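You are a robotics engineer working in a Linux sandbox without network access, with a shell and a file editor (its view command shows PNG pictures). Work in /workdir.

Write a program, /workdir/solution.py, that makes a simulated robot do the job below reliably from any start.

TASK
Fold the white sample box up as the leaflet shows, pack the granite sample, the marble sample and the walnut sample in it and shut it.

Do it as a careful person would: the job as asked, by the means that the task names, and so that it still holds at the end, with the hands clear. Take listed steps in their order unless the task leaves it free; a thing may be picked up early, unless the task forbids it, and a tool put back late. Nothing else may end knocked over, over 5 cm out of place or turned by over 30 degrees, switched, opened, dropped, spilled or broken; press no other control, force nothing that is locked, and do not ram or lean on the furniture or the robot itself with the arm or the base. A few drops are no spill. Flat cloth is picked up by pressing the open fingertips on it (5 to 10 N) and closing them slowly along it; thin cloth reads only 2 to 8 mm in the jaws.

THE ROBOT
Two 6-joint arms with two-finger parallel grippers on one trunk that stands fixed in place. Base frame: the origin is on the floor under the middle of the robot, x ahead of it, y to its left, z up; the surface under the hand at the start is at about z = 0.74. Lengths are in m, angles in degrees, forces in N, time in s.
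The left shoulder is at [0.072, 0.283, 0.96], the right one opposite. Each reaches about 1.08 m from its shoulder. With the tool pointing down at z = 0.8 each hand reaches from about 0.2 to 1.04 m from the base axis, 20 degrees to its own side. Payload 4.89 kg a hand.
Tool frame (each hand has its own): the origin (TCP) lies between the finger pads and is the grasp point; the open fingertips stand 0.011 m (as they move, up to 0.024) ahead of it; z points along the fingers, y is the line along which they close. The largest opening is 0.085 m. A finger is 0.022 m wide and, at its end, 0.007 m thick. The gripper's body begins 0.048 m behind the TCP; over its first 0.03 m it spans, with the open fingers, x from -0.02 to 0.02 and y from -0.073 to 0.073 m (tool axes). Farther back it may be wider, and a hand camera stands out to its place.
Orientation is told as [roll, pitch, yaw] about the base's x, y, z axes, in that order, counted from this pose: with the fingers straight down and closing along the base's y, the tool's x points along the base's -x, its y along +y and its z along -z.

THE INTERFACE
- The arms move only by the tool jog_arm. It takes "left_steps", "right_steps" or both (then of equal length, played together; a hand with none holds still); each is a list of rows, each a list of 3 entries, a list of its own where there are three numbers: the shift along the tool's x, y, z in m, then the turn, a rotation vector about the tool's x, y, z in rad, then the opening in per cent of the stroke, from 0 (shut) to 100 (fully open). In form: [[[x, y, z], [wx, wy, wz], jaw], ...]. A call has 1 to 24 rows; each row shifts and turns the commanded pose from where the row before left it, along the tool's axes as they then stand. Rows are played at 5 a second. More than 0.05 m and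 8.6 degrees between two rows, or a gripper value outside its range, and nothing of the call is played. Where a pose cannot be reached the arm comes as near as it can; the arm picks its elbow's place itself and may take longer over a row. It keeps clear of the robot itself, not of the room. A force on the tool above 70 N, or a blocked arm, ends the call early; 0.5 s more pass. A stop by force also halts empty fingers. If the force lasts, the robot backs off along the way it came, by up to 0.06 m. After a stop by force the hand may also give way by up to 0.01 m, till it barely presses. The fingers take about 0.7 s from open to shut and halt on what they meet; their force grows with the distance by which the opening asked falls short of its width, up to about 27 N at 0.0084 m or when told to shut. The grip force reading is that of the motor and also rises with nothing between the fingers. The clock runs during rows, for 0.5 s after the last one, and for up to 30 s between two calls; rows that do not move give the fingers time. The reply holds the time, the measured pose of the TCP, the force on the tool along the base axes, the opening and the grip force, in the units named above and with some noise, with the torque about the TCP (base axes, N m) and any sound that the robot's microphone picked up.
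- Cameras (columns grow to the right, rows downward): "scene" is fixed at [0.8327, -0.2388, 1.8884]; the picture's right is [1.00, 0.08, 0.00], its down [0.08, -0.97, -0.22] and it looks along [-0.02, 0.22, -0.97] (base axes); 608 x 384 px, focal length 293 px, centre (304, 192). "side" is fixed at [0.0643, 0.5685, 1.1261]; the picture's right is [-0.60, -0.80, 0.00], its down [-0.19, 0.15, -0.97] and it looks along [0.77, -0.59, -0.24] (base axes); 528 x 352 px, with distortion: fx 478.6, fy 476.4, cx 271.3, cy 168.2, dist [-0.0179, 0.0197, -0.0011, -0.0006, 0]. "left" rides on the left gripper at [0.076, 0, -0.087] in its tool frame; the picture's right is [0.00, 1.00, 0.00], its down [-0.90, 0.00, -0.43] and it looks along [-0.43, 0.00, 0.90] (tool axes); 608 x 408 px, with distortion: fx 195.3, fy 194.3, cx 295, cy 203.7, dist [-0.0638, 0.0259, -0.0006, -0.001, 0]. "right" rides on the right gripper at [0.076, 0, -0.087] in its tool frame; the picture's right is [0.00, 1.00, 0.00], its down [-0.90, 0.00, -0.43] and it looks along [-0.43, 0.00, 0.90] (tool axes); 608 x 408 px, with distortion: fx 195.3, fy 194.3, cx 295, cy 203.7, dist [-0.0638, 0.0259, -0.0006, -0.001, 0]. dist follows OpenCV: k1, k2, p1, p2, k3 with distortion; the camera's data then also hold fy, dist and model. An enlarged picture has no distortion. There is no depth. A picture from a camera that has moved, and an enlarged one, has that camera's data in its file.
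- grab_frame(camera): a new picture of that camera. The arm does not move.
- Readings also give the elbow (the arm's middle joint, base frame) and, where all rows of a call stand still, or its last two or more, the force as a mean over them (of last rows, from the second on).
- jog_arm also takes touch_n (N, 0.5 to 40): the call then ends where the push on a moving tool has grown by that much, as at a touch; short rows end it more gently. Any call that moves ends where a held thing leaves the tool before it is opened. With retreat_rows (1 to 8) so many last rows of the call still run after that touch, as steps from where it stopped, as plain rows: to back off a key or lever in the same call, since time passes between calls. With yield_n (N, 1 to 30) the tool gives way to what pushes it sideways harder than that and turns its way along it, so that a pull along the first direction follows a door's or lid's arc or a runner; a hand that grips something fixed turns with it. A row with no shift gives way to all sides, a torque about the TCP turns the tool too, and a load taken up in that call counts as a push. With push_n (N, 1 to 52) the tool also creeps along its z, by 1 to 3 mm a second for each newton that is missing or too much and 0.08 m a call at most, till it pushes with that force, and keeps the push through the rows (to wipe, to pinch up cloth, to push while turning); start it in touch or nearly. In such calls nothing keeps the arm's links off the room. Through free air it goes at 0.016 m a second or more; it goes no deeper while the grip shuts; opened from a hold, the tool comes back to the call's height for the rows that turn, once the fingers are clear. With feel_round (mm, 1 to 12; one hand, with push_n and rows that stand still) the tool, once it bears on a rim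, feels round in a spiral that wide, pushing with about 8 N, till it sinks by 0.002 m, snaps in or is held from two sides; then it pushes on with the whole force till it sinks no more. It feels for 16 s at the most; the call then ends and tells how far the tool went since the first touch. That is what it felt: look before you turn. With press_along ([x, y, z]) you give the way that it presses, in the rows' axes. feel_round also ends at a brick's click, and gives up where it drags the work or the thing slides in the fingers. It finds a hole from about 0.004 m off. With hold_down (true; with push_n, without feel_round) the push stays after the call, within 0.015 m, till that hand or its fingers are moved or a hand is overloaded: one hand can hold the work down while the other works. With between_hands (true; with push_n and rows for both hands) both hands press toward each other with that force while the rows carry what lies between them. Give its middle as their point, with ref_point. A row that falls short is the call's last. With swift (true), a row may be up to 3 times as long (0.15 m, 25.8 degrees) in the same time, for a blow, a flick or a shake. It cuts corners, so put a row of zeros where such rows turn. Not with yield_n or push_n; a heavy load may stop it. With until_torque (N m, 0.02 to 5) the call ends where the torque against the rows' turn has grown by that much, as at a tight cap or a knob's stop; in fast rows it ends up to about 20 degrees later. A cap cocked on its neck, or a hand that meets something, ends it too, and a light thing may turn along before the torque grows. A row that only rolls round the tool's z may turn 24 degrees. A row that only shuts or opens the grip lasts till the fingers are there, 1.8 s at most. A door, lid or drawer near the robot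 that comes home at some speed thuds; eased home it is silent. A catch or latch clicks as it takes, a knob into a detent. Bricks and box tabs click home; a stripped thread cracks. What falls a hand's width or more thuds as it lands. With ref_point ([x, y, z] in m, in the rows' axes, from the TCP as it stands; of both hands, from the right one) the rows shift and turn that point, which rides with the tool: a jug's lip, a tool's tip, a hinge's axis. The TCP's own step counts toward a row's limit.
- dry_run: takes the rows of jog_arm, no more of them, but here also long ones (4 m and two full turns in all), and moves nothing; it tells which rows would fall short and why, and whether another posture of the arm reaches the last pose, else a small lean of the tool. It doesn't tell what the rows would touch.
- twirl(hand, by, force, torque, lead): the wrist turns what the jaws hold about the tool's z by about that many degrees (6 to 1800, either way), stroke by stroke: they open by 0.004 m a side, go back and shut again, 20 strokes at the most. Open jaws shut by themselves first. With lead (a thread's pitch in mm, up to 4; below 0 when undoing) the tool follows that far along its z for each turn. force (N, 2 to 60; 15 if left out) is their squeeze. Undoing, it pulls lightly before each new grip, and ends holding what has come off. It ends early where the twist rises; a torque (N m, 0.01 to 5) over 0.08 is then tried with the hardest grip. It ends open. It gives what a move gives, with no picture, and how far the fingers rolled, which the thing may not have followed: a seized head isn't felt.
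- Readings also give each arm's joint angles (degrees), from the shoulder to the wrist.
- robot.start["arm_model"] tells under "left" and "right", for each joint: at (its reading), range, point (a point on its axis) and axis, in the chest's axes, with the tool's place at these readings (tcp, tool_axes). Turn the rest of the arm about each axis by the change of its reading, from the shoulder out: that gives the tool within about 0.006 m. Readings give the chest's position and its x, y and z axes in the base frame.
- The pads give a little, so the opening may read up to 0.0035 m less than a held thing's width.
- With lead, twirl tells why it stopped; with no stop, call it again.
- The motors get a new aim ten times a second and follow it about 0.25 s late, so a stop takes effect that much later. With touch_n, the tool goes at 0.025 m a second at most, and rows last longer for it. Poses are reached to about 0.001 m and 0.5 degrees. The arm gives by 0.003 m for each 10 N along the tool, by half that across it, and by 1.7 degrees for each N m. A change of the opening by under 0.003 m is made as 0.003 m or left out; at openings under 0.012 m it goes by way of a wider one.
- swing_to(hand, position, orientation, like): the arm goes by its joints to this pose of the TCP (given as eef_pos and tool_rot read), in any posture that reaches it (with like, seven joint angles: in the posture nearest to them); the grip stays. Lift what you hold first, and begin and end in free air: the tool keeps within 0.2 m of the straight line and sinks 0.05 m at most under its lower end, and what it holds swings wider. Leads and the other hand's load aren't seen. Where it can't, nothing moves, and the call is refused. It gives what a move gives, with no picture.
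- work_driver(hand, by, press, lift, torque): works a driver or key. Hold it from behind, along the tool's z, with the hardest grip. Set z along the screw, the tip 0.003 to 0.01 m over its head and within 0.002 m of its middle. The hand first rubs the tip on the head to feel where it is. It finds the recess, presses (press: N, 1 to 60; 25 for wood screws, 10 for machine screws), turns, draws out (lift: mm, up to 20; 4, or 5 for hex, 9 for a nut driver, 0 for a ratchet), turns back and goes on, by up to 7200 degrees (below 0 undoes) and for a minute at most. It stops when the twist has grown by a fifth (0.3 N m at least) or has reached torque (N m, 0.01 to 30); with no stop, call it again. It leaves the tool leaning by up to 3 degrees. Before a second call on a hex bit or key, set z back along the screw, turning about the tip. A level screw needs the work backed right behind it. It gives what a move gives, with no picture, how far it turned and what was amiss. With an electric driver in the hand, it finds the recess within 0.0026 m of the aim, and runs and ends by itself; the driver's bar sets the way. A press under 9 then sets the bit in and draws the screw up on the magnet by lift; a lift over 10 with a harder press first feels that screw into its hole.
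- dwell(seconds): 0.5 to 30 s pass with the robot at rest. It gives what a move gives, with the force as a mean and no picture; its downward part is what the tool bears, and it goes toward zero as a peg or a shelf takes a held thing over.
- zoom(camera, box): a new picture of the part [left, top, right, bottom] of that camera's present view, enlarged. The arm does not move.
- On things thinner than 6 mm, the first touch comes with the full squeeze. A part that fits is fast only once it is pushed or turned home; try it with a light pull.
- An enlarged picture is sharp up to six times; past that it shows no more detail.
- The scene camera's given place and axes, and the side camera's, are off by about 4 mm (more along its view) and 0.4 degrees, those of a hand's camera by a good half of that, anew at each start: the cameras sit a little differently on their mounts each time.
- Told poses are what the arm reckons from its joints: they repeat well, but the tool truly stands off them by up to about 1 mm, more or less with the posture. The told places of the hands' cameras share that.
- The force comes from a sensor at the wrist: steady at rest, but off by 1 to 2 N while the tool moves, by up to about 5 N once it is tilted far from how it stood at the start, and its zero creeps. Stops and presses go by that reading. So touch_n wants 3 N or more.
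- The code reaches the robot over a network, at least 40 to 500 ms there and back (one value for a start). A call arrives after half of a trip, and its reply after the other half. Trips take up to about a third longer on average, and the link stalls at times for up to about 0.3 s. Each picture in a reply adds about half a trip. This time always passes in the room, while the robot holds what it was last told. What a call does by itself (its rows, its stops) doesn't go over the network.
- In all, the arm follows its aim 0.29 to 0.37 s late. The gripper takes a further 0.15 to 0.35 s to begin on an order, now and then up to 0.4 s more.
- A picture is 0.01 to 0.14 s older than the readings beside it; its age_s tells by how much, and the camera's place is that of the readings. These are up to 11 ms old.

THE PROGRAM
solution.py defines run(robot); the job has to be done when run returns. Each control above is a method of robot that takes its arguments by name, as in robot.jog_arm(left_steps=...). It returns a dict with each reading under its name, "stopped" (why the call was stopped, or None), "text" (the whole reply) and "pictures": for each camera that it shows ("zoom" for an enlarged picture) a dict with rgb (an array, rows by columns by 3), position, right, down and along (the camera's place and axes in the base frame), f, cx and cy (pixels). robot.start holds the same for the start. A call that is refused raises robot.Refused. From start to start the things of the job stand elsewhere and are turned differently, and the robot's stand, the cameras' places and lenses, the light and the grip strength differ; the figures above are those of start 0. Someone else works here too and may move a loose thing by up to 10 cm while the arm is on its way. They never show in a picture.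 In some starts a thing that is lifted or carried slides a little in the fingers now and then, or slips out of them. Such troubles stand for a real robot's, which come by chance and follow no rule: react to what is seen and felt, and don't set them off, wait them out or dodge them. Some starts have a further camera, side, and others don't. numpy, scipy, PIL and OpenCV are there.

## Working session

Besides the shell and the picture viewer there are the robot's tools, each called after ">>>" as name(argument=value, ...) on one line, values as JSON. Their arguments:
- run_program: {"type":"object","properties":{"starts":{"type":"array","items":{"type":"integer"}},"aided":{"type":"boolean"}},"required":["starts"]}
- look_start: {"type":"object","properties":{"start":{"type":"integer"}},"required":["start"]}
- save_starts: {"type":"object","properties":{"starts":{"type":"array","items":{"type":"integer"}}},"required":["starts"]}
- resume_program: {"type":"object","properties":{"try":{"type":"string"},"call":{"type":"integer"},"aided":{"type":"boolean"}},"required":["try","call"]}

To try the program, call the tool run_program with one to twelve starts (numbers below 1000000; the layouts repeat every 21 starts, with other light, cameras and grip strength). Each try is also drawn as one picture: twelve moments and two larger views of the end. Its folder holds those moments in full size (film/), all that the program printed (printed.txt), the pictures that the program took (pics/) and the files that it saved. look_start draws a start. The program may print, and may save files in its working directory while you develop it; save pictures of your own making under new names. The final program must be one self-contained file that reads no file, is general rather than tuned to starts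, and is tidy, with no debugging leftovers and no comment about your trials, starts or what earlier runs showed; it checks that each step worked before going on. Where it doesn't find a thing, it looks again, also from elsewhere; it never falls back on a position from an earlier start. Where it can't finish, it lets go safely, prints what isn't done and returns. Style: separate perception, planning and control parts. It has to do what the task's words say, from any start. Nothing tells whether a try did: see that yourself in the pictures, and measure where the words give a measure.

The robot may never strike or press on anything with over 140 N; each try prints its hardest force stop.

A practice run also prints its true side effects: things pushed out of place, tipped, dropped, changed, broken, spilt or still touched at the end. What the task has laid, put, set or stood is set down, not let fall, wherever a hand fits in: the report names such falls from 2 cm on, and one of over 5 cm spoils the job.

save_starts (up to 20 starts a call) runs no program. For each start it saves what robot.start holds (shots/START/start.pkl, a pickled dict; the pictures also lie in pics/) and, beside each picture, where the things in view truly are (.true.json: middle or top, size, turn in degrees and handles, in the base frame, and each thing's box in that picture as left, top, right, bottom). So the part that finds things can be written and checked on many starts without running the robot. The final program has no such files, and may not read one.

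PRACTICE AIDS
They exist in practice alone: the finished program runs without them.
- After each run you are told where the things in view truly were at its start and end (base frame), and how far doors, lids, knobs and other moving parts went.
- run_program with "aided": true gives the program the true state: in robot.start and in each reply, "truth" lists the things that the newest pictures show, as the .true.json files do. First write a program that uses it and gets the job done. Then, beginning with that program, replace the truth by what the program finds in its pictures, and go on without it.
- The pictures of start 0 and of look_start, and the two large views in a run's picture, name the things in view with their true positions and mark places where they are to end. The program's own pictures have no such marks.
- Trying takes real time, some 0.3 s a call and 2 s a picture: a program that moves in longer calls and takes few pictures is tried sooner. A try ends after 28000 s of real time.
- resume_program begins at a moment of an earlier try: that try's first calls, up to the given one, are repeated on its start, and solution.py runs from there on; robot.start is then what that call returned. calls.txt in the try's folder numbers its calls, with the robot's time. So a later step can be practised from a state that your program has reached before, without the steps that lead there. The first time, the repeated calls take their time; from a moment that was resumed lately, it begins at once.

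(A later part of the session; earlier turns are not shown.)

```bash
cd /workdir && grep -E "^(28[6-9]|29[0-9]) " runs/052_start20/trace.txt | sed -E 's/ l  p=[^w]*w=[^ ]*//' | cut -c1-150; grep -E "'crease_tuck" runs/052_start20/trace.txt | head -12 | cut -c1-200
```

```text
286 852.1 ['look:1120'] l* p=[ 547.4  -50.8 1045.8] F=[ 1.1 -1.4 -0.3] w=85.3/0 r* p=[ 582.4 -194.4 1028.1] F=[0.3 1.2 0.4] w=85.3/0 
289 858.6 ['park:1131'] l* p=[ 421.5  679.9 1051.8] F=[ 0.1 -0.7 -0.6] w=85.3/0 r* p=[ 499.9 -549.2 1050.2] F=[0.3 0.1 0.2] w=85.3/0 
290 862.4 ['shut:1570'] r* p=[ 445.9 -295.1  837.5] F=[5.5 0.9 0.8] w=0.0/16 
291 864.1 ['shut:1571'] r* p=[ 455.4 -225.   837.3] F=[4.9 1.  0.3] w=0.0/17 
292 869.8 ['shut:1572'] r* p=[ 687.8 -248.3  947.3] F=[1.6 0.6 1.1] w=0.0/17 
293 872.5 ['shut:1572'] r* p=[ 761.2 -217.7  913.1] F=[-5.6 -3.5 22.6] w=0.0/17 
294 875.6 ['shut:1575'] r* p=[ 806.2 -205.4  869.7] F=[-2.   0.2  1.2] w=46.0/0 
295 877.5 ['shut:1577'] r* p=[ 820.4 -207.2  861.8] F=[-7.4 -0.7 16.3] w=47.3/0 
296 879.1 ['shut:1578'] r* p=[ 818.4 -208.1  858.3] F=[-4.  -2.  16.8] w=29.9/0 
297 880.7 ['shut:1579'] r* p=[ 820.3 -208.2  858.4] F=[-2.   1.3  4.2] w=30.7/0 row 4 (right hand): the force on the tool changed b
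298 881.7 ['shut:1579'] l* p=[ 420.   680.3 1049.9] F=[ 0.3 -0.9 -0.3] w=85.3/0 r  p=[ 820.1 -208.3  858.6] F=[-1.8  1.4  4.3] w=30.7/0 
299 883.0 ['back_off:1597'] l* p=[ 420.   680.4 1050.1] F=[ 0.2 -0.9 -0.6] w=85.3/0 r  p=[ 820.1 -208.3  858.6] F=[-1.6  1.1  4.5] w=30.7/0 
192 603.4 ['crease_tuck:1394'] l  p=[ 805.5 -135.   768.5] F=[-1.9 -1.7 15.7] w=0.0/11 r* p=[ 504.1 -315.3  830.6] F=[4.6 0.1 0.9] w=68.1/0 
193 606.1 ['crease_tuck:1395'] l  p=[ 805.6 -135.   768.6] F=[-2.  -1.  15.7] w=0.0/11 r* p=[ 509.2 -272.9  830.1] F=[ 4.5 -0.5  0.1] w=68.1/0 
194 608.4 ['crease_tuck:1396'] l  p=[ 805.6 -135.   768.5] F=[-1.7 -1.  15.6] w=0.0/11 r* p=[ 509.3 -272.8  829.6] F=[ 3.5 -0.4  0.5] w=3.1/16 
195 613.8 ['crease_tuck:1397'] l  p=[ 806.8 -134.6  769.4] F=[ 1.4  0.  17.2] w=0.0/11 r* p=[ 528.9 -201.6  846.3] F=[-3.9 -5.9  0.5] w=4.4/18 
196 624.5 ['crease_tuck:1399'] l  p=[ 807.3 -134.   769.5] F=[ 2.8  0.1 17.1] w=0.0/10 r  p=[ 529.4 -201.6  845.9] F=[-2.3 -5.8 -0.7] w=4.7/18 
197 627.0 ['crease_tuck:1400'] l  p=[ 806.9 -134.2  768.4] F=[ 1.3 -0.1 15.5] w=0.0/11 r* p=[ 537.9 -236.4  861.7] F=[ 2.4  1.1 -2.1] w=3.1/16 
198 628.9 ['crease_tuck:1401'] l  p=[ 806.9 -134.2  768.4] F=[ 1.2 -0.6 15.2] w=0.0/12 r* p=[ 537.4 -236.5  862.2] F=[1.3 0.  0. ] w=34.1/0 
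199 630.2 ['crease_tuck:1402'] l  p=[ 806.9 -134.2  768.4] F=[ 1.4 -0.6 15. ] w=0.0/11 r* p=[ 578.5 -242.4  921.2] F=[-0.4  1.1  0.3] w=34.1/0 
212 669.7 ['crease_tuck:1394'] l* p=[546.7  30.8 830. ] F=[ 4.1 -1.   1.4] w=68.1/0 r  p=[ 798.2 -221.2  768.4] F=[-3.8  2.6 18.2] w=0.0/11 
213 672.3 ['crease_tuck:1395'] l* p=[540.5 -11.  829.8] F=[ 3.2 -1.1  1.5] w=68.1/0 r  p=[ 798.2 -221.2  768.4] F=[-3.5  2.7 17.9] w=0.0/11 
214 674.6 ['crease_tuck:1396'] l* p=[540.7 -10.9 829.3] F=[ 3.4 -2.4  1.5] w=2.9/16 r  p=[ 798.3 -221.2  768.4] F=[-3.4  2.3 17.8] w=0.0/11 
215 680.1 ['crease_tuck:1397'] l* p=[542.3 -82.3 846. ] F=[-1.   4.7 -2.6] w=4.7/18 r  p=[ 799.4 -221.2  769.4] F=[-0.4  2.6 19.2] w=0.0/11 
```

```bash
cd /workdir && sed -n '/== pack the marble/,/== pack the walnut/p' runs/052_start21/log.txt | cut -c1-230 | head -40; for f in $(grep -l "right hand missed" runs/052*/log.txt); do echo $f; sed -n '1,/== fold the right front/p' $f | cut -c1-260; done; grep -n "^== " runs/052_start20/log.txt | sed -n '9,15p'
```

```text
== pack the marble sample call 260 t=850.6
  samples 263 wal[855. 211. 134.] mar[953. 316.  -4.] 
  samples 266 wal[855. 210. 132.] mar[951. 314.  -4.] 
  shift 2 width 45.199999999999996
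FAULT 271 872.0 ['pack 1500', 'carry 1485', 'go 1035', 'move 1018', 'note 967'] {'left': (array([888., 162., 825.]), array([-0.2,  0.8, -1.2]), 7.5), 'right': (array([ 500., -550., 1050.]), array([0.5, 0.2, 0.4]), 84.7)}
Trying to pack the marble sample: the left hand lost what it held.
  box 278 t=886.8 [ 748.9 -169.5   81.8] q0.86 err None    
== pack the marble sample call 278 t=886.8
  samples 281 wal[854. 211. 133.] mar[921. 227. 149.] 
  samples 284 wal[854. 210. 133.] mar[921. 228. 148.] 
FAULT 286 910.0 ['pack 1496', 'free_sample 1461', 'slide_sample 1446', 'press 1072'] {'left': (array([905., 234., 796.]), array([-0.5,  1.4, -1.4]), 0.0), 'right': (array([ 500., -550., 1050.]), array([-0.2,  0.4,  0.6]), 84.7)}
Trying to pack the marble sample: the left hand met something.
  box 293 t=925.8 [ 748.8 -169.8   81.8] q0.86 err None    
== pack the marble sample call 293 t=925.8
  samples 296 wal[853. 211. 131.] mar[921. 227. 150.] 
  samples 299 wal[854. 210. 133.] mar[921. 228. 149.] 
FAULT 301 949.0 ['pack 1496', 'free_sample 1461', 'slide_sample 1446', 'press 1072'] {'left': (array([905., 234., 796.]), array([-0.3,  1.2, -1. ]), 0.0), 'right': (array([ 500., -550., 1050.]), array([-0.1,  0. ,  0.6]), 84.7)}
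Trying to pack the marble sample: the left hand met something.
  box 308 t=964.9 [ 748.8 -169.8   81.8] q0.86 err None    
== pack the marble sample call 308 t=964.9
  samples 311 wal[853. 211. 132.] mar[920. 228. 149.] 
  samples 314 wal[854. 211. 132.] mar[921. 228. 148.] 
FAULT 316 988.1 ['pack 1496', 'free_sample 1461', 'slide_sample 1446', 'press 1072'] {'left': (array([904., 233., 796.]), array([-1.1,  1.5, -1.4]), 0.0), 'right': (array([ 500., -550., 1050.]), array([ 0.1, -0.1,  0.2]), 84.7)}
Trying to pack the marble sample: the left hand met something.
  box 323 t=1004.0 [ 748.9 -169.8   81.8] q0.84 err None    
== pack the marble sample call 323 t=1004.0
  samples 326 wal[853. 210. 132.] mar[919. 228. 145.] 
  samples 329 wal[854. 210. 133.] mar[919. 228. 145.] 
  samples 337 mar[914. 264. 139.] wal[854. 211. 134.] 
  samples 340 mar[913. 264. 138.] wal[854. 210. 132.] 
  shift 0 width 45.199999999999996
== pack the walnut sample call 348 t=1065.9
runs/052_start22/log.txt
== find the things call 0 t=0.0
  blank [ 809.7 -185.3  185.3] q0.99 err None
  blank [ 808.4 -184.8  185.4] q0.99 err None
  edge 600.4 -0.2
  samples 7 gra[755. 102.  96.] mar[839. 201.   3.] wal[990.  35. 166.] 
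== raise the side walls call 7 t=9.6
  box 17 t=39.5 [ 807.3 -185.8  185.6] q0.96 err None    
  box 23 t=55.4 [ 667.8 -248.3  180.2] q0.99 err None    
FAULT 39 120.2 ['raise_sides 1235', 'raise_far_side 1250', 'grasp 1056'] {'left': (array([ 566., -203.,  781.]), array([-1.6, -1.7,  1.8]), 2.7), 'right': (array([ 709., -301., 1000.]), array([ 0.3,  0.5, -1. ]), 0.0)}
Trying to raise the side walls: the right hand missed its grip.
  box 47 t=138.5 [ 665.1 -249.7  179.6] q0.93 err None side_r=85 ear_fr=87 ear_br=-4   
== raise the side walls call 47 t=138.5
  box 71 t=232.5 [ 665.  -250.3  179.7] q0.94 err None side_l=87 ear_fr=-3 ear_fl=-9 ear_bl=-9   
== fold the right front ear in call 71 t=232.5
24:== fold the left wing up call 186 t=580.4
26:== fold the right wing up call 207 t=648.5
28:== fold the flap up call 227 t=715.7
31:== pack the granite sample call 242 t=761.3
35:== pack the marble sample call 257 t=794.4
39:== pack the walnut sample call 271 t=820.8
43:== shut the box call 285 t=848.7
```

```bash
cd /workdir && ls && wc -l src/*.py && cat mk.sh
```

```text
__pycache__
box.py
ds.py
e1.py
e2.py
fake.py
geo.py
kin.py
last.sh
lib0.py
lib1.py
mk.sh
mke.sh
mont.py
off.py
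old_perception_stub.txt
pics
pt.py
rep.sh
runs
shots
solution.py
src
st.py
start0
t2.py
t_fit.py
t_lid.py
  205 src/1_model.py
  436 src/2_perception.py
  291 src/3_planning.py
  157 src/4_control.py
  567 src/5_job.py
   52 src/dev_e.py
   52 src/dev_log.py
   48 src/dev_spy.py
   25 src/dev_truth.py
 1833 total
#!/bin/bash
# mk.sh [truth|spy|final] [FIRST LAST]
cd /workdir/src; cat [1-5]_*.py > ../solution.py
case ${1:-final} in truth) cat dev_log.py dev_truth.py >> ../solution.py;; spy) cat dev_log.py dev_spy.py >> ../solution.py;; esac
[ -n "$2" ] && echo "FIRST, LAST = $2, ${3:-99}" >> ../solution.py
python3 -m py_compile ../solution.py
```

```bash
cd /workdir && cat src/1_model.py src/3_planning.py
```

```text
"""Fold a mailer box from its flat blank, pack three samples in it and shut it.

Lengths are in mm and angles in degrees; only Rig and View deal in the robot's metres.
A pose is a 4 x 4 matrix. The box frame lies under the middle of the box's floor,
with u across the blank, v toward the lid and z up.
"""
import re
from contextlib import suppress
from functools import partial

import cv2
import numpy as np
from scipy import linalg, ndimage
from scipy.spatial.transform import Rotation

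HANDS = ('left', 'right')
X, Y, Z = np.eye(3)
inv = np.linalg.inv
norm = np.linalg.norm


class Fault(Exception):
    """A step did not go as planned."""


class OutOfReach(Fault):
    """An arm fell short of a pose."""


# ======================================================================================
# Geometry and what is known about the things
# ======================================================================================

def unit(angle):
    return np.array([np.cos(np.radians(angle)), np.sin(np.radians(angle))])


def level(angle):
    return np.append(unit(angle), 0.0)


def bearing(vector):
    return np.degrees(np.arctan2(vector[1], vector[0]))


def wrap(angle, period=360.0):
    return (angle + period / 2) % period - period / 2


def rotation(axis, angle):
    return cv2.Rodrigues(np.asarray(axis) / norm(axis) * np.radians(angle))[0]


def axes(z, x):
    """The orientation with this z axis whose x axis lies nearest to x."""
    z = np.asarray(z, float) / norm(z)
    x = np.asarray(x, float) - z * np.dot(x, z)
    x /= norm(x)
    return np.stack([x, np.cross(z, x), z], 1)


def pose(orientation, position):
    matrix = np.eye(4)
    matrix[:3, :3], matrix[:3, 3] = orientation, position
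    return matrix


def shift(x=0.0, y=0.0, z=0.0):
    return pose(np.eye(3), [x, y, z])


def turn_about(point, axis, angle):
    turn = rotation(axis, angle)
    return pose(turn, point - turn @ point)


def apply(matrix, points):
    return np.asarray(points, float) @ matrix[:3, :3].T + matrix[:3, 3]


TABLE = 740.0
STROKE = 85.0
CARD = 3.0
WALL, RIM, INNER, LID = 43.1, 6.8, 41.0, 193.0
HALF_U, HALF_V, EAR_V = 96.5, 101.6, 98.0
SAMPLE = np.array([90.0, 45.0, 20.0])
SAMPLE_MIDDLE = TABLE + SAMPLE[2] / 2
SAMPLES = ('granite', 'marble', 'walnut')
SEEN_FROM_ABOVE = ((88, 44), (100, 50), (94, 34), (94, 22))  # lying low, lying high, leaning, on its edge

# panel: (the panel it hangs on, a point of the crease, the way it points when flat)
CREASES = {
    'side_r': ('floor', (HALF_U, 0), (1, 0)),
    'side_l': ('floor', (-HALF_U, 0), (-1, 0)),
    'ear_fr': ('side_r', (119, -EAR_V), (0, -1)),
    'ear_fl': ('side_l', (-119, -EAR_V), (0, -1)),
    'ear_br': ('side_r', (119, EAR_V), (0, 1)),
    'ear_bl': ('side_l', (-119, EAR_V), (0, 1)),
    'front': ('floor', (0, -HALF_V), (0, -1)),
    'rim': ('front', (0, -HALF_V - WALL), (0, -1)),
    'inner': ('rim', (0, -HALF_V - WALL - RIM), (0, -1)),
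    'back': ('floor', (0, HALF_V), (0, 1)),
    'lid': ('back', (0, HALF_V + WALL), (0, 1)),
    'wing_r': ('lid', (92, 241), (1, 0)),
    'wing_l': ('lid', (-92, 241), (-1, 0)),
    'flap': ('lid', (0, HALF_V + WALL + LID), (0, 1)),
}
PANELS = ['floor', *CREASES]


def flat_outlines():
    """The corners of each panel in the flat blank, anticlockwise."""
    halves = {
        'floor': [(96.5, -101.6), (96.5, 101.6)],
        'front': [(98, -144.7), (98, -101.6)],
        'rim': [(94, -151.5), (94, -144.7)],
        'inner': [(91.2, -192.5), (93.7, -151.5)],
        'back': [(96.6, 101.6), (96.6, 144.7)],
        'lid': [(92.5, 144.7), (92.5, 337.7)],
        'flap': [(86.8, 337.7), (75.5, 372.4)],
    }
    pairs = {
        'side_': [(96.5, -98), (139.6, -98), (139.6, 98), (96.5, 98)],
        'ear_f': [(100, -154), (127.7, -154), (137.8, -134.5), (137.8, -98), (100, -98)],
        'ear_b': [(100, 98), (137.8, 98), (137.8, 129.3), (127.7, 148.8), (100, 148.8)],
        'wing_': [(92.5, 151), (105, 156.3), (117, 169.8), (127.2, 189.5), (127.2, 317.5), (92.5, 330.8)],
    }
    outlines = {name: half + [(-u, v) for u, v in half[::-1]] for name, half in halves.items()}
    for name, corners in pairs.items():
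        outlines[name + 'r'], outlines[name + 'l'] = corners, [(-u, v) for u, v in corners[::-1]]
    return {name: np.array(outlines[name], float) for name in PANELS}


OUTLINES = flat_outlines()


def on_table(x, y, yaw):
    return pose(rotation(Z, yaw), [x, y, TABLE])


class Box:
    """The box's place on the table (x, y, yaw) and the angles of its creases."""

    def __init__(self, place, angles=None):
        self.place = np.array(place, float)
        self.angles = {**dict.fromkeys(CREASES, 0.0), **(angles or {})}
        self.pose = on_table(*self.place)
        self.panels = {'floor': self.pose}

    def moved(self, place):
        return Box(place, self.angles)

    def folded(self, **angles):
        return Box(self.place, {**self.angles, **angles})

    def point(self, u, v, z=0.0):
        return apply(self.pose, [u, v, z])

    def crease(self, name):
        """A point of a crease and the axis about which it folds."""
        parent, point, way = CREASES[name]
        base = self.panel(parent)
        return apply(base, [*point, CARD / 2]), base[:3, :3] @ [way[1], -way[0], 0]

    def panel(self, name):
        """The pose that takes a panel's points from the flat blank to where they are now."""
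        if name not in self.panels:
            self.panels[name] = turn_about(*self.crease(name), self.angles[name]) @ self.panel(CREASES[name][0])
        return self.panels[name]

    def corners(self, name):
        return apply(self.panel(name), np.pad(OUTLINES[name], ((0, 0), (0, 1)), constant_values=CARD / 2))


def hangs_on(panel, crease):
    return panel == crease or panel != 'floor' and hangs_on(CREASES[panel][0], crease)


def sample_outline(place, spacing=8.0):
    """Points round the foot of a sample that lies at (x, y, yaw of its length)."""
    a, b = SAMPLE[:2] / 2
    corners = np.array([[a, b], [-a, b], [-a, -b], [a, -b], [a, b]])
    rim = np.vstack([np.linspace(p, q, int(norm(q - p) / spacing), endpoint=False)
                     for p, q in zip(corners, corners[1:])])
    return rim @ rotation(Z, place[2])[:2, :2].T + place[:2]


class Edge:
    """The table's near edge: x where it crosses y = 0, and the heading that leads on to the table."""

    def __init__(self, x, heading):
        self.x, self.heading = x, heading

    def distance(self, point):
        return (point[..., :2] - [self.x, 0]) @ unit(self.heading)

    def place(self, inside, y, yaw):
        x = self.x + (inside - y * unit(self.heading)[1]) / unit(self.heading)[0]
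        return np.array([x, y, yaw + self.heading])

    def tipped(self, angle):
        """The motion of a thing that is tipped over the edge."""
        return turn_about(np.array([self.x, 0, TABLE]), level(self.heading + 90), -angle)


# ======================================================================================
# Planning
# ======================================================================================

PARK = {'left': pose(axes(-Z, -X), [420, 680, 1050]), 'right': pose(axes(-Z, -X), [500, -550, 1050])}
LEFT_ARM_BASE = np.array([60.0, 420.0])
FINGER_HALF = 11.0
# While a crease is folded, the other hand holds the box down: that hand, u, v, its heading and its lean.
HOLDS = {
    'ear_fr': ('right', -10, 30, 90, 35),
    'ear_fl': ('left', 20, -172, -45, 58),
    'front': ('right', -10, 30, 90, 35),
    'ear_br': ('left', 0, -20, -90, 35),
    'ear_bl': ('left', 0, -20, -90, 35),
    'back': ('left', -10, -20, -90, 35),
    'wing_l': ('left', 30, -55, -90, 35),
    'wing_r': ('right', -30, -55, 90, 35),
}
ROLLING_U = 40.0
WING_LEANS = {'wing_l': -22, 'wing_r': -30}
# Ways to take the flap, the best first: hand, lean and flip.
FLAP_GRIPS = (('left', 20, -1), ('left', 35, -1), ('right', 20, 1), ('right', 5, 1))
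# Places in the box for the samples: u, v and the way their length points in the box frame.
PLACES = ((-23, -30, 90), (45, -30, 90), (11, 52, 0))


def fingertips_at(point, orientation, opening=0.0):
    """The tool pose with the middle between the fingertips at a point; they swing on 57 mm links."""
    ahead = np.sqrt(57.0 ** 2 - (opening / 2 - 5.56) ** 2) - 32.4
    return pose(orientation, point - orientation @ Z * ahead)


def leaning(heading, lean, camera_ahead=False):
    """Fingers pointing down and toward a heading, closing across it."""
    along = level(heading) * unit(lean)[1] - Z * unit(lean)[0]
    return axes(along, level(heading) * (1 if camera_ahead else -1))


def pressing(point, heading, lean=35.0):
    """Shut fingertips that bear on a point of a level surface."""
    return fingertips_at(point + Z * FINGER_HALF * unit(lean)[1], leaning(heading, lean, True))


def viewing(target, heading, lean, distance):
    """A tool pose from which the hand's camera sees a point clear of the fingers."""
    camera = target - distance * leaning(heading, lean + 6)[:, 2]
    orientation = leaning(heading, lean)
    return pose(orientation, camera - orientation @ [76, 0, -87])


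def table_views():
    """Pairs of tool poses that overlook the table, the best first."""
    for x, distance in ((780, 440), (720, 500), (860, 470)):
        yield {'right': viewing(np.array([x, -300, TABLE]), 0, 8, distance),
               'left': viewing(np.array([x + 70, 130, TABLE]), 0, 14, distance)}


def box_views(target):
    """Pairs of tool poses that look at a point from two sides, the best first."""
    for right, left, farther in ((50, -55, 0), (90, -90, 0), (35, -35, 110)):
        yield {'right': viewing(target, right, 22, 340 + farther), 'left': viewing(target, left, 32, 380 + farther)}


def sample_views():
    """Poses of the left tool that overlook the table beside the box, the best first."""
    for x, y, heading in ((850, 130, -15), (740, 200, 0), (880, -20, -50), (900, 280, 5)):
        yield viewing(np.array([x, y, TABLE]), heading, 14, 440)


def overhead_view(box):
    """A pose of the right tool from which its camera looks straight down on the tray and the table beside it."""
    return viewing(box.point(45, -12), box.place[2] - 90, 0, 340)


def pinching(box, name, along=0.0, gap=24.0, lean=0.0, flip=1):
    """Fingers on the two faces of a panel, their tips a gap short of its crease."""
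    _, point, way = CREASES[name]
    out = np.append(way, 0.0)
    crease = np.abs(np.cross(out, Z))
    tip = np.append(point, CARD / 2) + out * gap + crease * along
    return box.panel(name) @ fingertips_at(tip, axes(-out, flip * crease) @ rotation(Y, lean))


def near_pinch(box, angle, gap=23.0):
    return pinching(box.folded(side_r=angle), 'side_r', -30, gap, 40)


def far_pinch(box, angle, gap=15.0):
    return pinching(box.folded(side_l=angle), 'side_l', 50, gap, 0, -1)


# Fingers that reach down over a wall of the tray, in the box frame.
FRONT_GRIP = fingertips_at(np.array([0, -EAR_V, 24]), axes(-Z, X))
SIDE_GRIP = fingertips_at(np.array([HALF_U, 25, 20]), axes(-Z, Y))
FAR_SIDE_GRIP = fingertips_at(np.array([-HALF_U, 0, 25]), axes(-Z, Y))


def ear_pinch(box, name, angle, camera, height=0.0):
    """Fingers that reach down on to an ear of a raised side wall."""
    side, point, way = CREASES[name]
    sign = np.sign(point[0])
    out = np.array([-sign * unit(angle)[1], way[1] * unit(angle)[0], 0.0])
    root = apply(inv(box.pose) @ box.panel(side), [sign * (HALF_U + 28), point[1], CARD / 2])
    root[2] = 22 + height
    return box.pose @ fingertips_at(root + 38 * out, axes(-Z, camera * out))


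def rolling(box, front, bend, tilt, opening=None, reach=30.0, offset=(0, 0), u=ROLLING_U):
    """The left hand's pose and opening while it raises the front wall and rolls it over.

    One finger bears on the inner wall, which is bent by bend from the front wall, a reach beyond
    the rim. Without a given opening, the other finger stands behind the front wall.
    """
    slope = front + bend
    rim = np.array([0, CARD / 2]) + WALL * unit(front) + RIM * unit(front + np.clip(bend - 12, bend / 2, 92))
    face, down, across = unit(slope - 90), -unit(90 - tilt), unit(180 - tilt)
    if slope < 90 - tilt:
        contact = rim + INNER * unit(slope) + CARD / 2 * face + 11 * down - 6 * across
    else:
        contact = rim + reach * unit(slope) + face * (CARD / 2 + 6 * max(0, -face @ across))
    if opening is None:
        opening = (CARD / 2 - contact[0]) / unit(tilt)[0]
    middle = contact - opening / 2 * across + offset
    tip = np.array([u, -HALF_V - middle[0], middle[1]])
    return box.pose @ fingertips_at(tip, axes([0, -down[0], down[1]], X), opening), opening


def hooking(box, front, bend, offset=(0, 0)):
    """Shut fingers under the front wall; they move in from its corner as it rises."""
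    return rolling(box, front, bend, 50, 0, offset=offset, u=np.interp(front, [15, 65], [84, ROLLING_U]))


def rolling_over(box, bend):
    """The finger slides toward the rim at first, which keeps the front wall from pushing the ears in."""
    front = np.interp(bend, [12, 50, 100, 120], [90, 87, 87, 90])
    tilt = np.interp(bend, [45, 100, 135], [45, 26, 12])
    reach = np.interp(bend, [40, 95, 112, 150], [34, 22, 22, 36])
    return rolling(box, front, bend, tilt, 45 if bend < 50 else None, reach)


def rocking(box, tilt, height):
    """Fingers shut on the doubled front wall, rocked about their tips."""
    tip = np.array([ROLLING_U, -EAR_V, height])
    return box.pose @ fingertips_at(tip, axes([0, unit(tilt)[1], -unit(tilt)[0]], X))


def tuck_pinch(box, name, lean, flip, angle, gap=17.0):
    """Fingers on a wing or the flap at an angle; the lid is kept from rising with the flap."""
    rest = box.angles[name]
    if name == 'flap':
        box = box.folded(**{part: np.interp(angle, [min(rest, 90), 100], [box.angles[part], end])
                            for part, end in (('back', 30), ('lid', 3))})
    return pinching(box.folded(**{name: angle}), name, 0, gap, lean, flip)


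def lid_push(box, back, slope, u=None, off=0.0):
    """A fingertip on the lid's outside: it comes in from the side and stands up as the lid goes over."""
    upright = np.interp(slope, [70, 170], [0, 70])
    trail = np.interp(slope, [35, 75, 110, 170], [0, 30, 35, 0])
    along = [unit(upright)[0] * unit(trail)[0], -unit(trail)[1], unit(upright)[1] * unit(trail)[0]]
    orientation = axes(along, Y) @ rotation(Z, -np.interp(upright, [20, 70], [0, 80]))
    depth = 4.3 * abs(orientation[2, 1]) + FINGER_HALF * abs(orientation[2, 0]) + off
    if u is None:
        u = np.interp(slope, [120, 165], [-70, 0])
    tip = np.array([u, HALF_V + WALL + 160, -depth])
    return box.folded(back=back, lid=slope - back).panel('lid') @ fingertips_at(tip, orientation)


def straddling(box, slope, opening, tilt):
    """One fingertip on the nearly shut lid, the other reaching over its edge to the flap."""
    contact = np.array([HALF_V, CARD / 2 + WALL]) + (LID - 33) * unit(slope) + CARD / 2 * unit(slope - 90)
    across = unit(slope + tilt)
    tip = np.append(-30, contact + opening / 2 * across)
    return box.pose @ fingertips_at(tip, axes([0, -across[1], across[0]], X), opening), opening


def clearance(outline, points):
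    """How far the nearest of some points lies outside a polygon."""
    outline = cv2.convexHull(np.float32(outline))
    return min((-cv2.pointPolygonTest(outline, (float(x), float(y)), True) for x, y in points), default=np.inf)


def footprint(box):
    return np.vstack([box.corners(name)[:, :2] for name in PANELS])


def rightmost(samples, edge, depth):
    """The least y, up to 0, that the samples take up within some depth from the table's edge."""
    points = np.vstack([np.empty((0, 2))] + [sample_outline(place) for place in samples])
    return points[edge.distance(points) < depth, 1].min(initial=0)


def folding_place(samples, edge):
    """Where the blank is folded: at the table's edge, as near to the left arm as the samples allow."""
    return edge.place(65, np.clip(rightmost(samples, edge, 225) - 215, -272, -250), 180)


def packing_place(samples, edge):
    """Where the tray is packed: its lid overhangs the table's edge and both arms reach its front."""
    return edge.place(np.clip(750 - edge.x, 118, 150), np.clip(rightmost(samples, edge, 290) - 135, -200, -170), 82)


def between(start, goal, step=8.0, turn=1.5):
    """Places on the straight way from one place to another."""
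    count = int(max(norm((goal - start)[:2]) / step, abs(goal[2] - start[2]) / turn)) + 2
    return list(np.linspace(start, goal, count)[1:])


def route_blank(box, goal, samples, edge):
    """Places through which to slide the blank, clear of the samples and safely on the table."""
    obstacles = np.vstack([np.empty((0, 2))] + [sample_outline(place, 15) for place in samples])
    outline = apply(inv(box.pose), np.pad(footprint(box), ((0, 0), (0, 1))))
    start = box.place.copy()
    start[2] = goal[2] + wrap(start[2] - goal[2])
    far = footprint(box)[:, 0].max()

    def cost(route):
        worst = 0.0
        for place in route[1::2]:
            there = on_table(*place)
            corners = apply(there, outline)[:, :2]
            worst += max(0, 20 - clearance(corners, obstacles)) ** 2
            worst += max(0, corners[:, 0].max() - max(far, 900)) ** 2
            worst += max(0, 45 - edge.distance(apply(there, [0, 85, 0]))) ** 2
        return worst + 0.1 * len(route)

    vias = [start + [dx, dy, 0] for dx in (0, -30) for dy in (-25, -50, -90, -130)]
    return min([between(start, goal)] + [between(start, via) + between(via, goal) for via in vias], key=cost)


def outward(place):
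    """The heading along a sample that points away from the left arm's base."""
    radial = bearing(place[:2] - LEFT_ARM_BASE)
    return radial + wrap(place[2] - radial, 180)


def sample_grip(place):
    """The left hand's fingers across the middle of a sample that lies on the table."""
    return fingertips_at(np.array([place[0], place[1], TABLE + 6]), leaning(outward(place), 15), SAMPLE[1])


def grip_opening(place, obstacles):
    """The opening with which the fingers fit down beside a sample; None where they do not."""
    near = (obstacles - place[:2]) @ rotation(Z, place[2])[:2, :2]
    room = np.abs(near[np.abs(near[:, 0]) < FINGER_HALF + 12, 1]).min(initial=np.inf)
    opening = min(70.0, 2 * (room - 11))
    return opening if opening >= SAMPLE[1] + 8 else None


def slides(place, obstacles, edge):
    """Shifts that bring a sample nearer to the left arm or into the open, shortest first."""
    inward = bearing(LEFT_ARM_BASE - place[:2])
    start = min(12.0, clearance(sample_outline(place), obstacles) - 2)
    for length in range(40, 320, 30):
        for aside in sorted(range(-90, 91, 10), key=abs):
            goal = place + length * level(inward + aside)
            swept = np.vstack([sample_outline(place), sample_outline(goal)])
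            if (clearance(swept, obstacles) >= start and clearance(sample_outline(goal), obstacles) > 25
                    and edge.distance(goal) > 70 and norm(goal[:2] - 70 * unit(outward(goal)) - LEFT_ARM_BASE) < 865):
                yield goal - place


def packed_place(box, number):
    u, v, turn = PLACES[number]
    return np.append(box.point(u, v)[:2], box.place[2] + turn)


def tray_walls(box):
    corners = np.array([[HALF_U, -93], [HALF_U, EAR_V], [-HALF_U, EAR_V], [-HALF_U, -93]])
    return np.array([box.point(*point)[:2] for a, b in zip(corners, np.roll(corners, -1, 0))
                     for point in np.linspace(a, b, 32, endpoint=False)])


def in_tray(box, points):
    return (np.abs((points[..., :2] - box.place[:2]) @ box.pose[:2, :2]) < [HALF_U, EAR_V]).all(-1)


def touching(box, place):
    """The lower corner of the left fingertips on the middle of a sample that lies in the tray."""
    heading = box.place[2] + 180
    return pressing(np.append(place[:2], TABLE + CARD + SAMPLE[2]) + 9 * level(heading), heading, 30)


def way_to_open(box, place, obstacles):
    """A short shift away from obstacles that crosses no wall; sideways is best, as that lays a sample flat."""
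    ways = np.array([length * unit(angle) for length in range(30, 70, 10) for angle in range(0, 360, 10)])
    ways = ways[in_tray(box, place[:2] + ways) == in_tray(box, place)]
    room = norm(place[:2] + ways[:, None] - obstacles, axis=-1).min(1)
    return ways[(np.minimum(room, 70) - 0.05 * norm(ways, axis=1) - 0.3 * np.abs(ways @ unit(place[2]))).argmax()]
```

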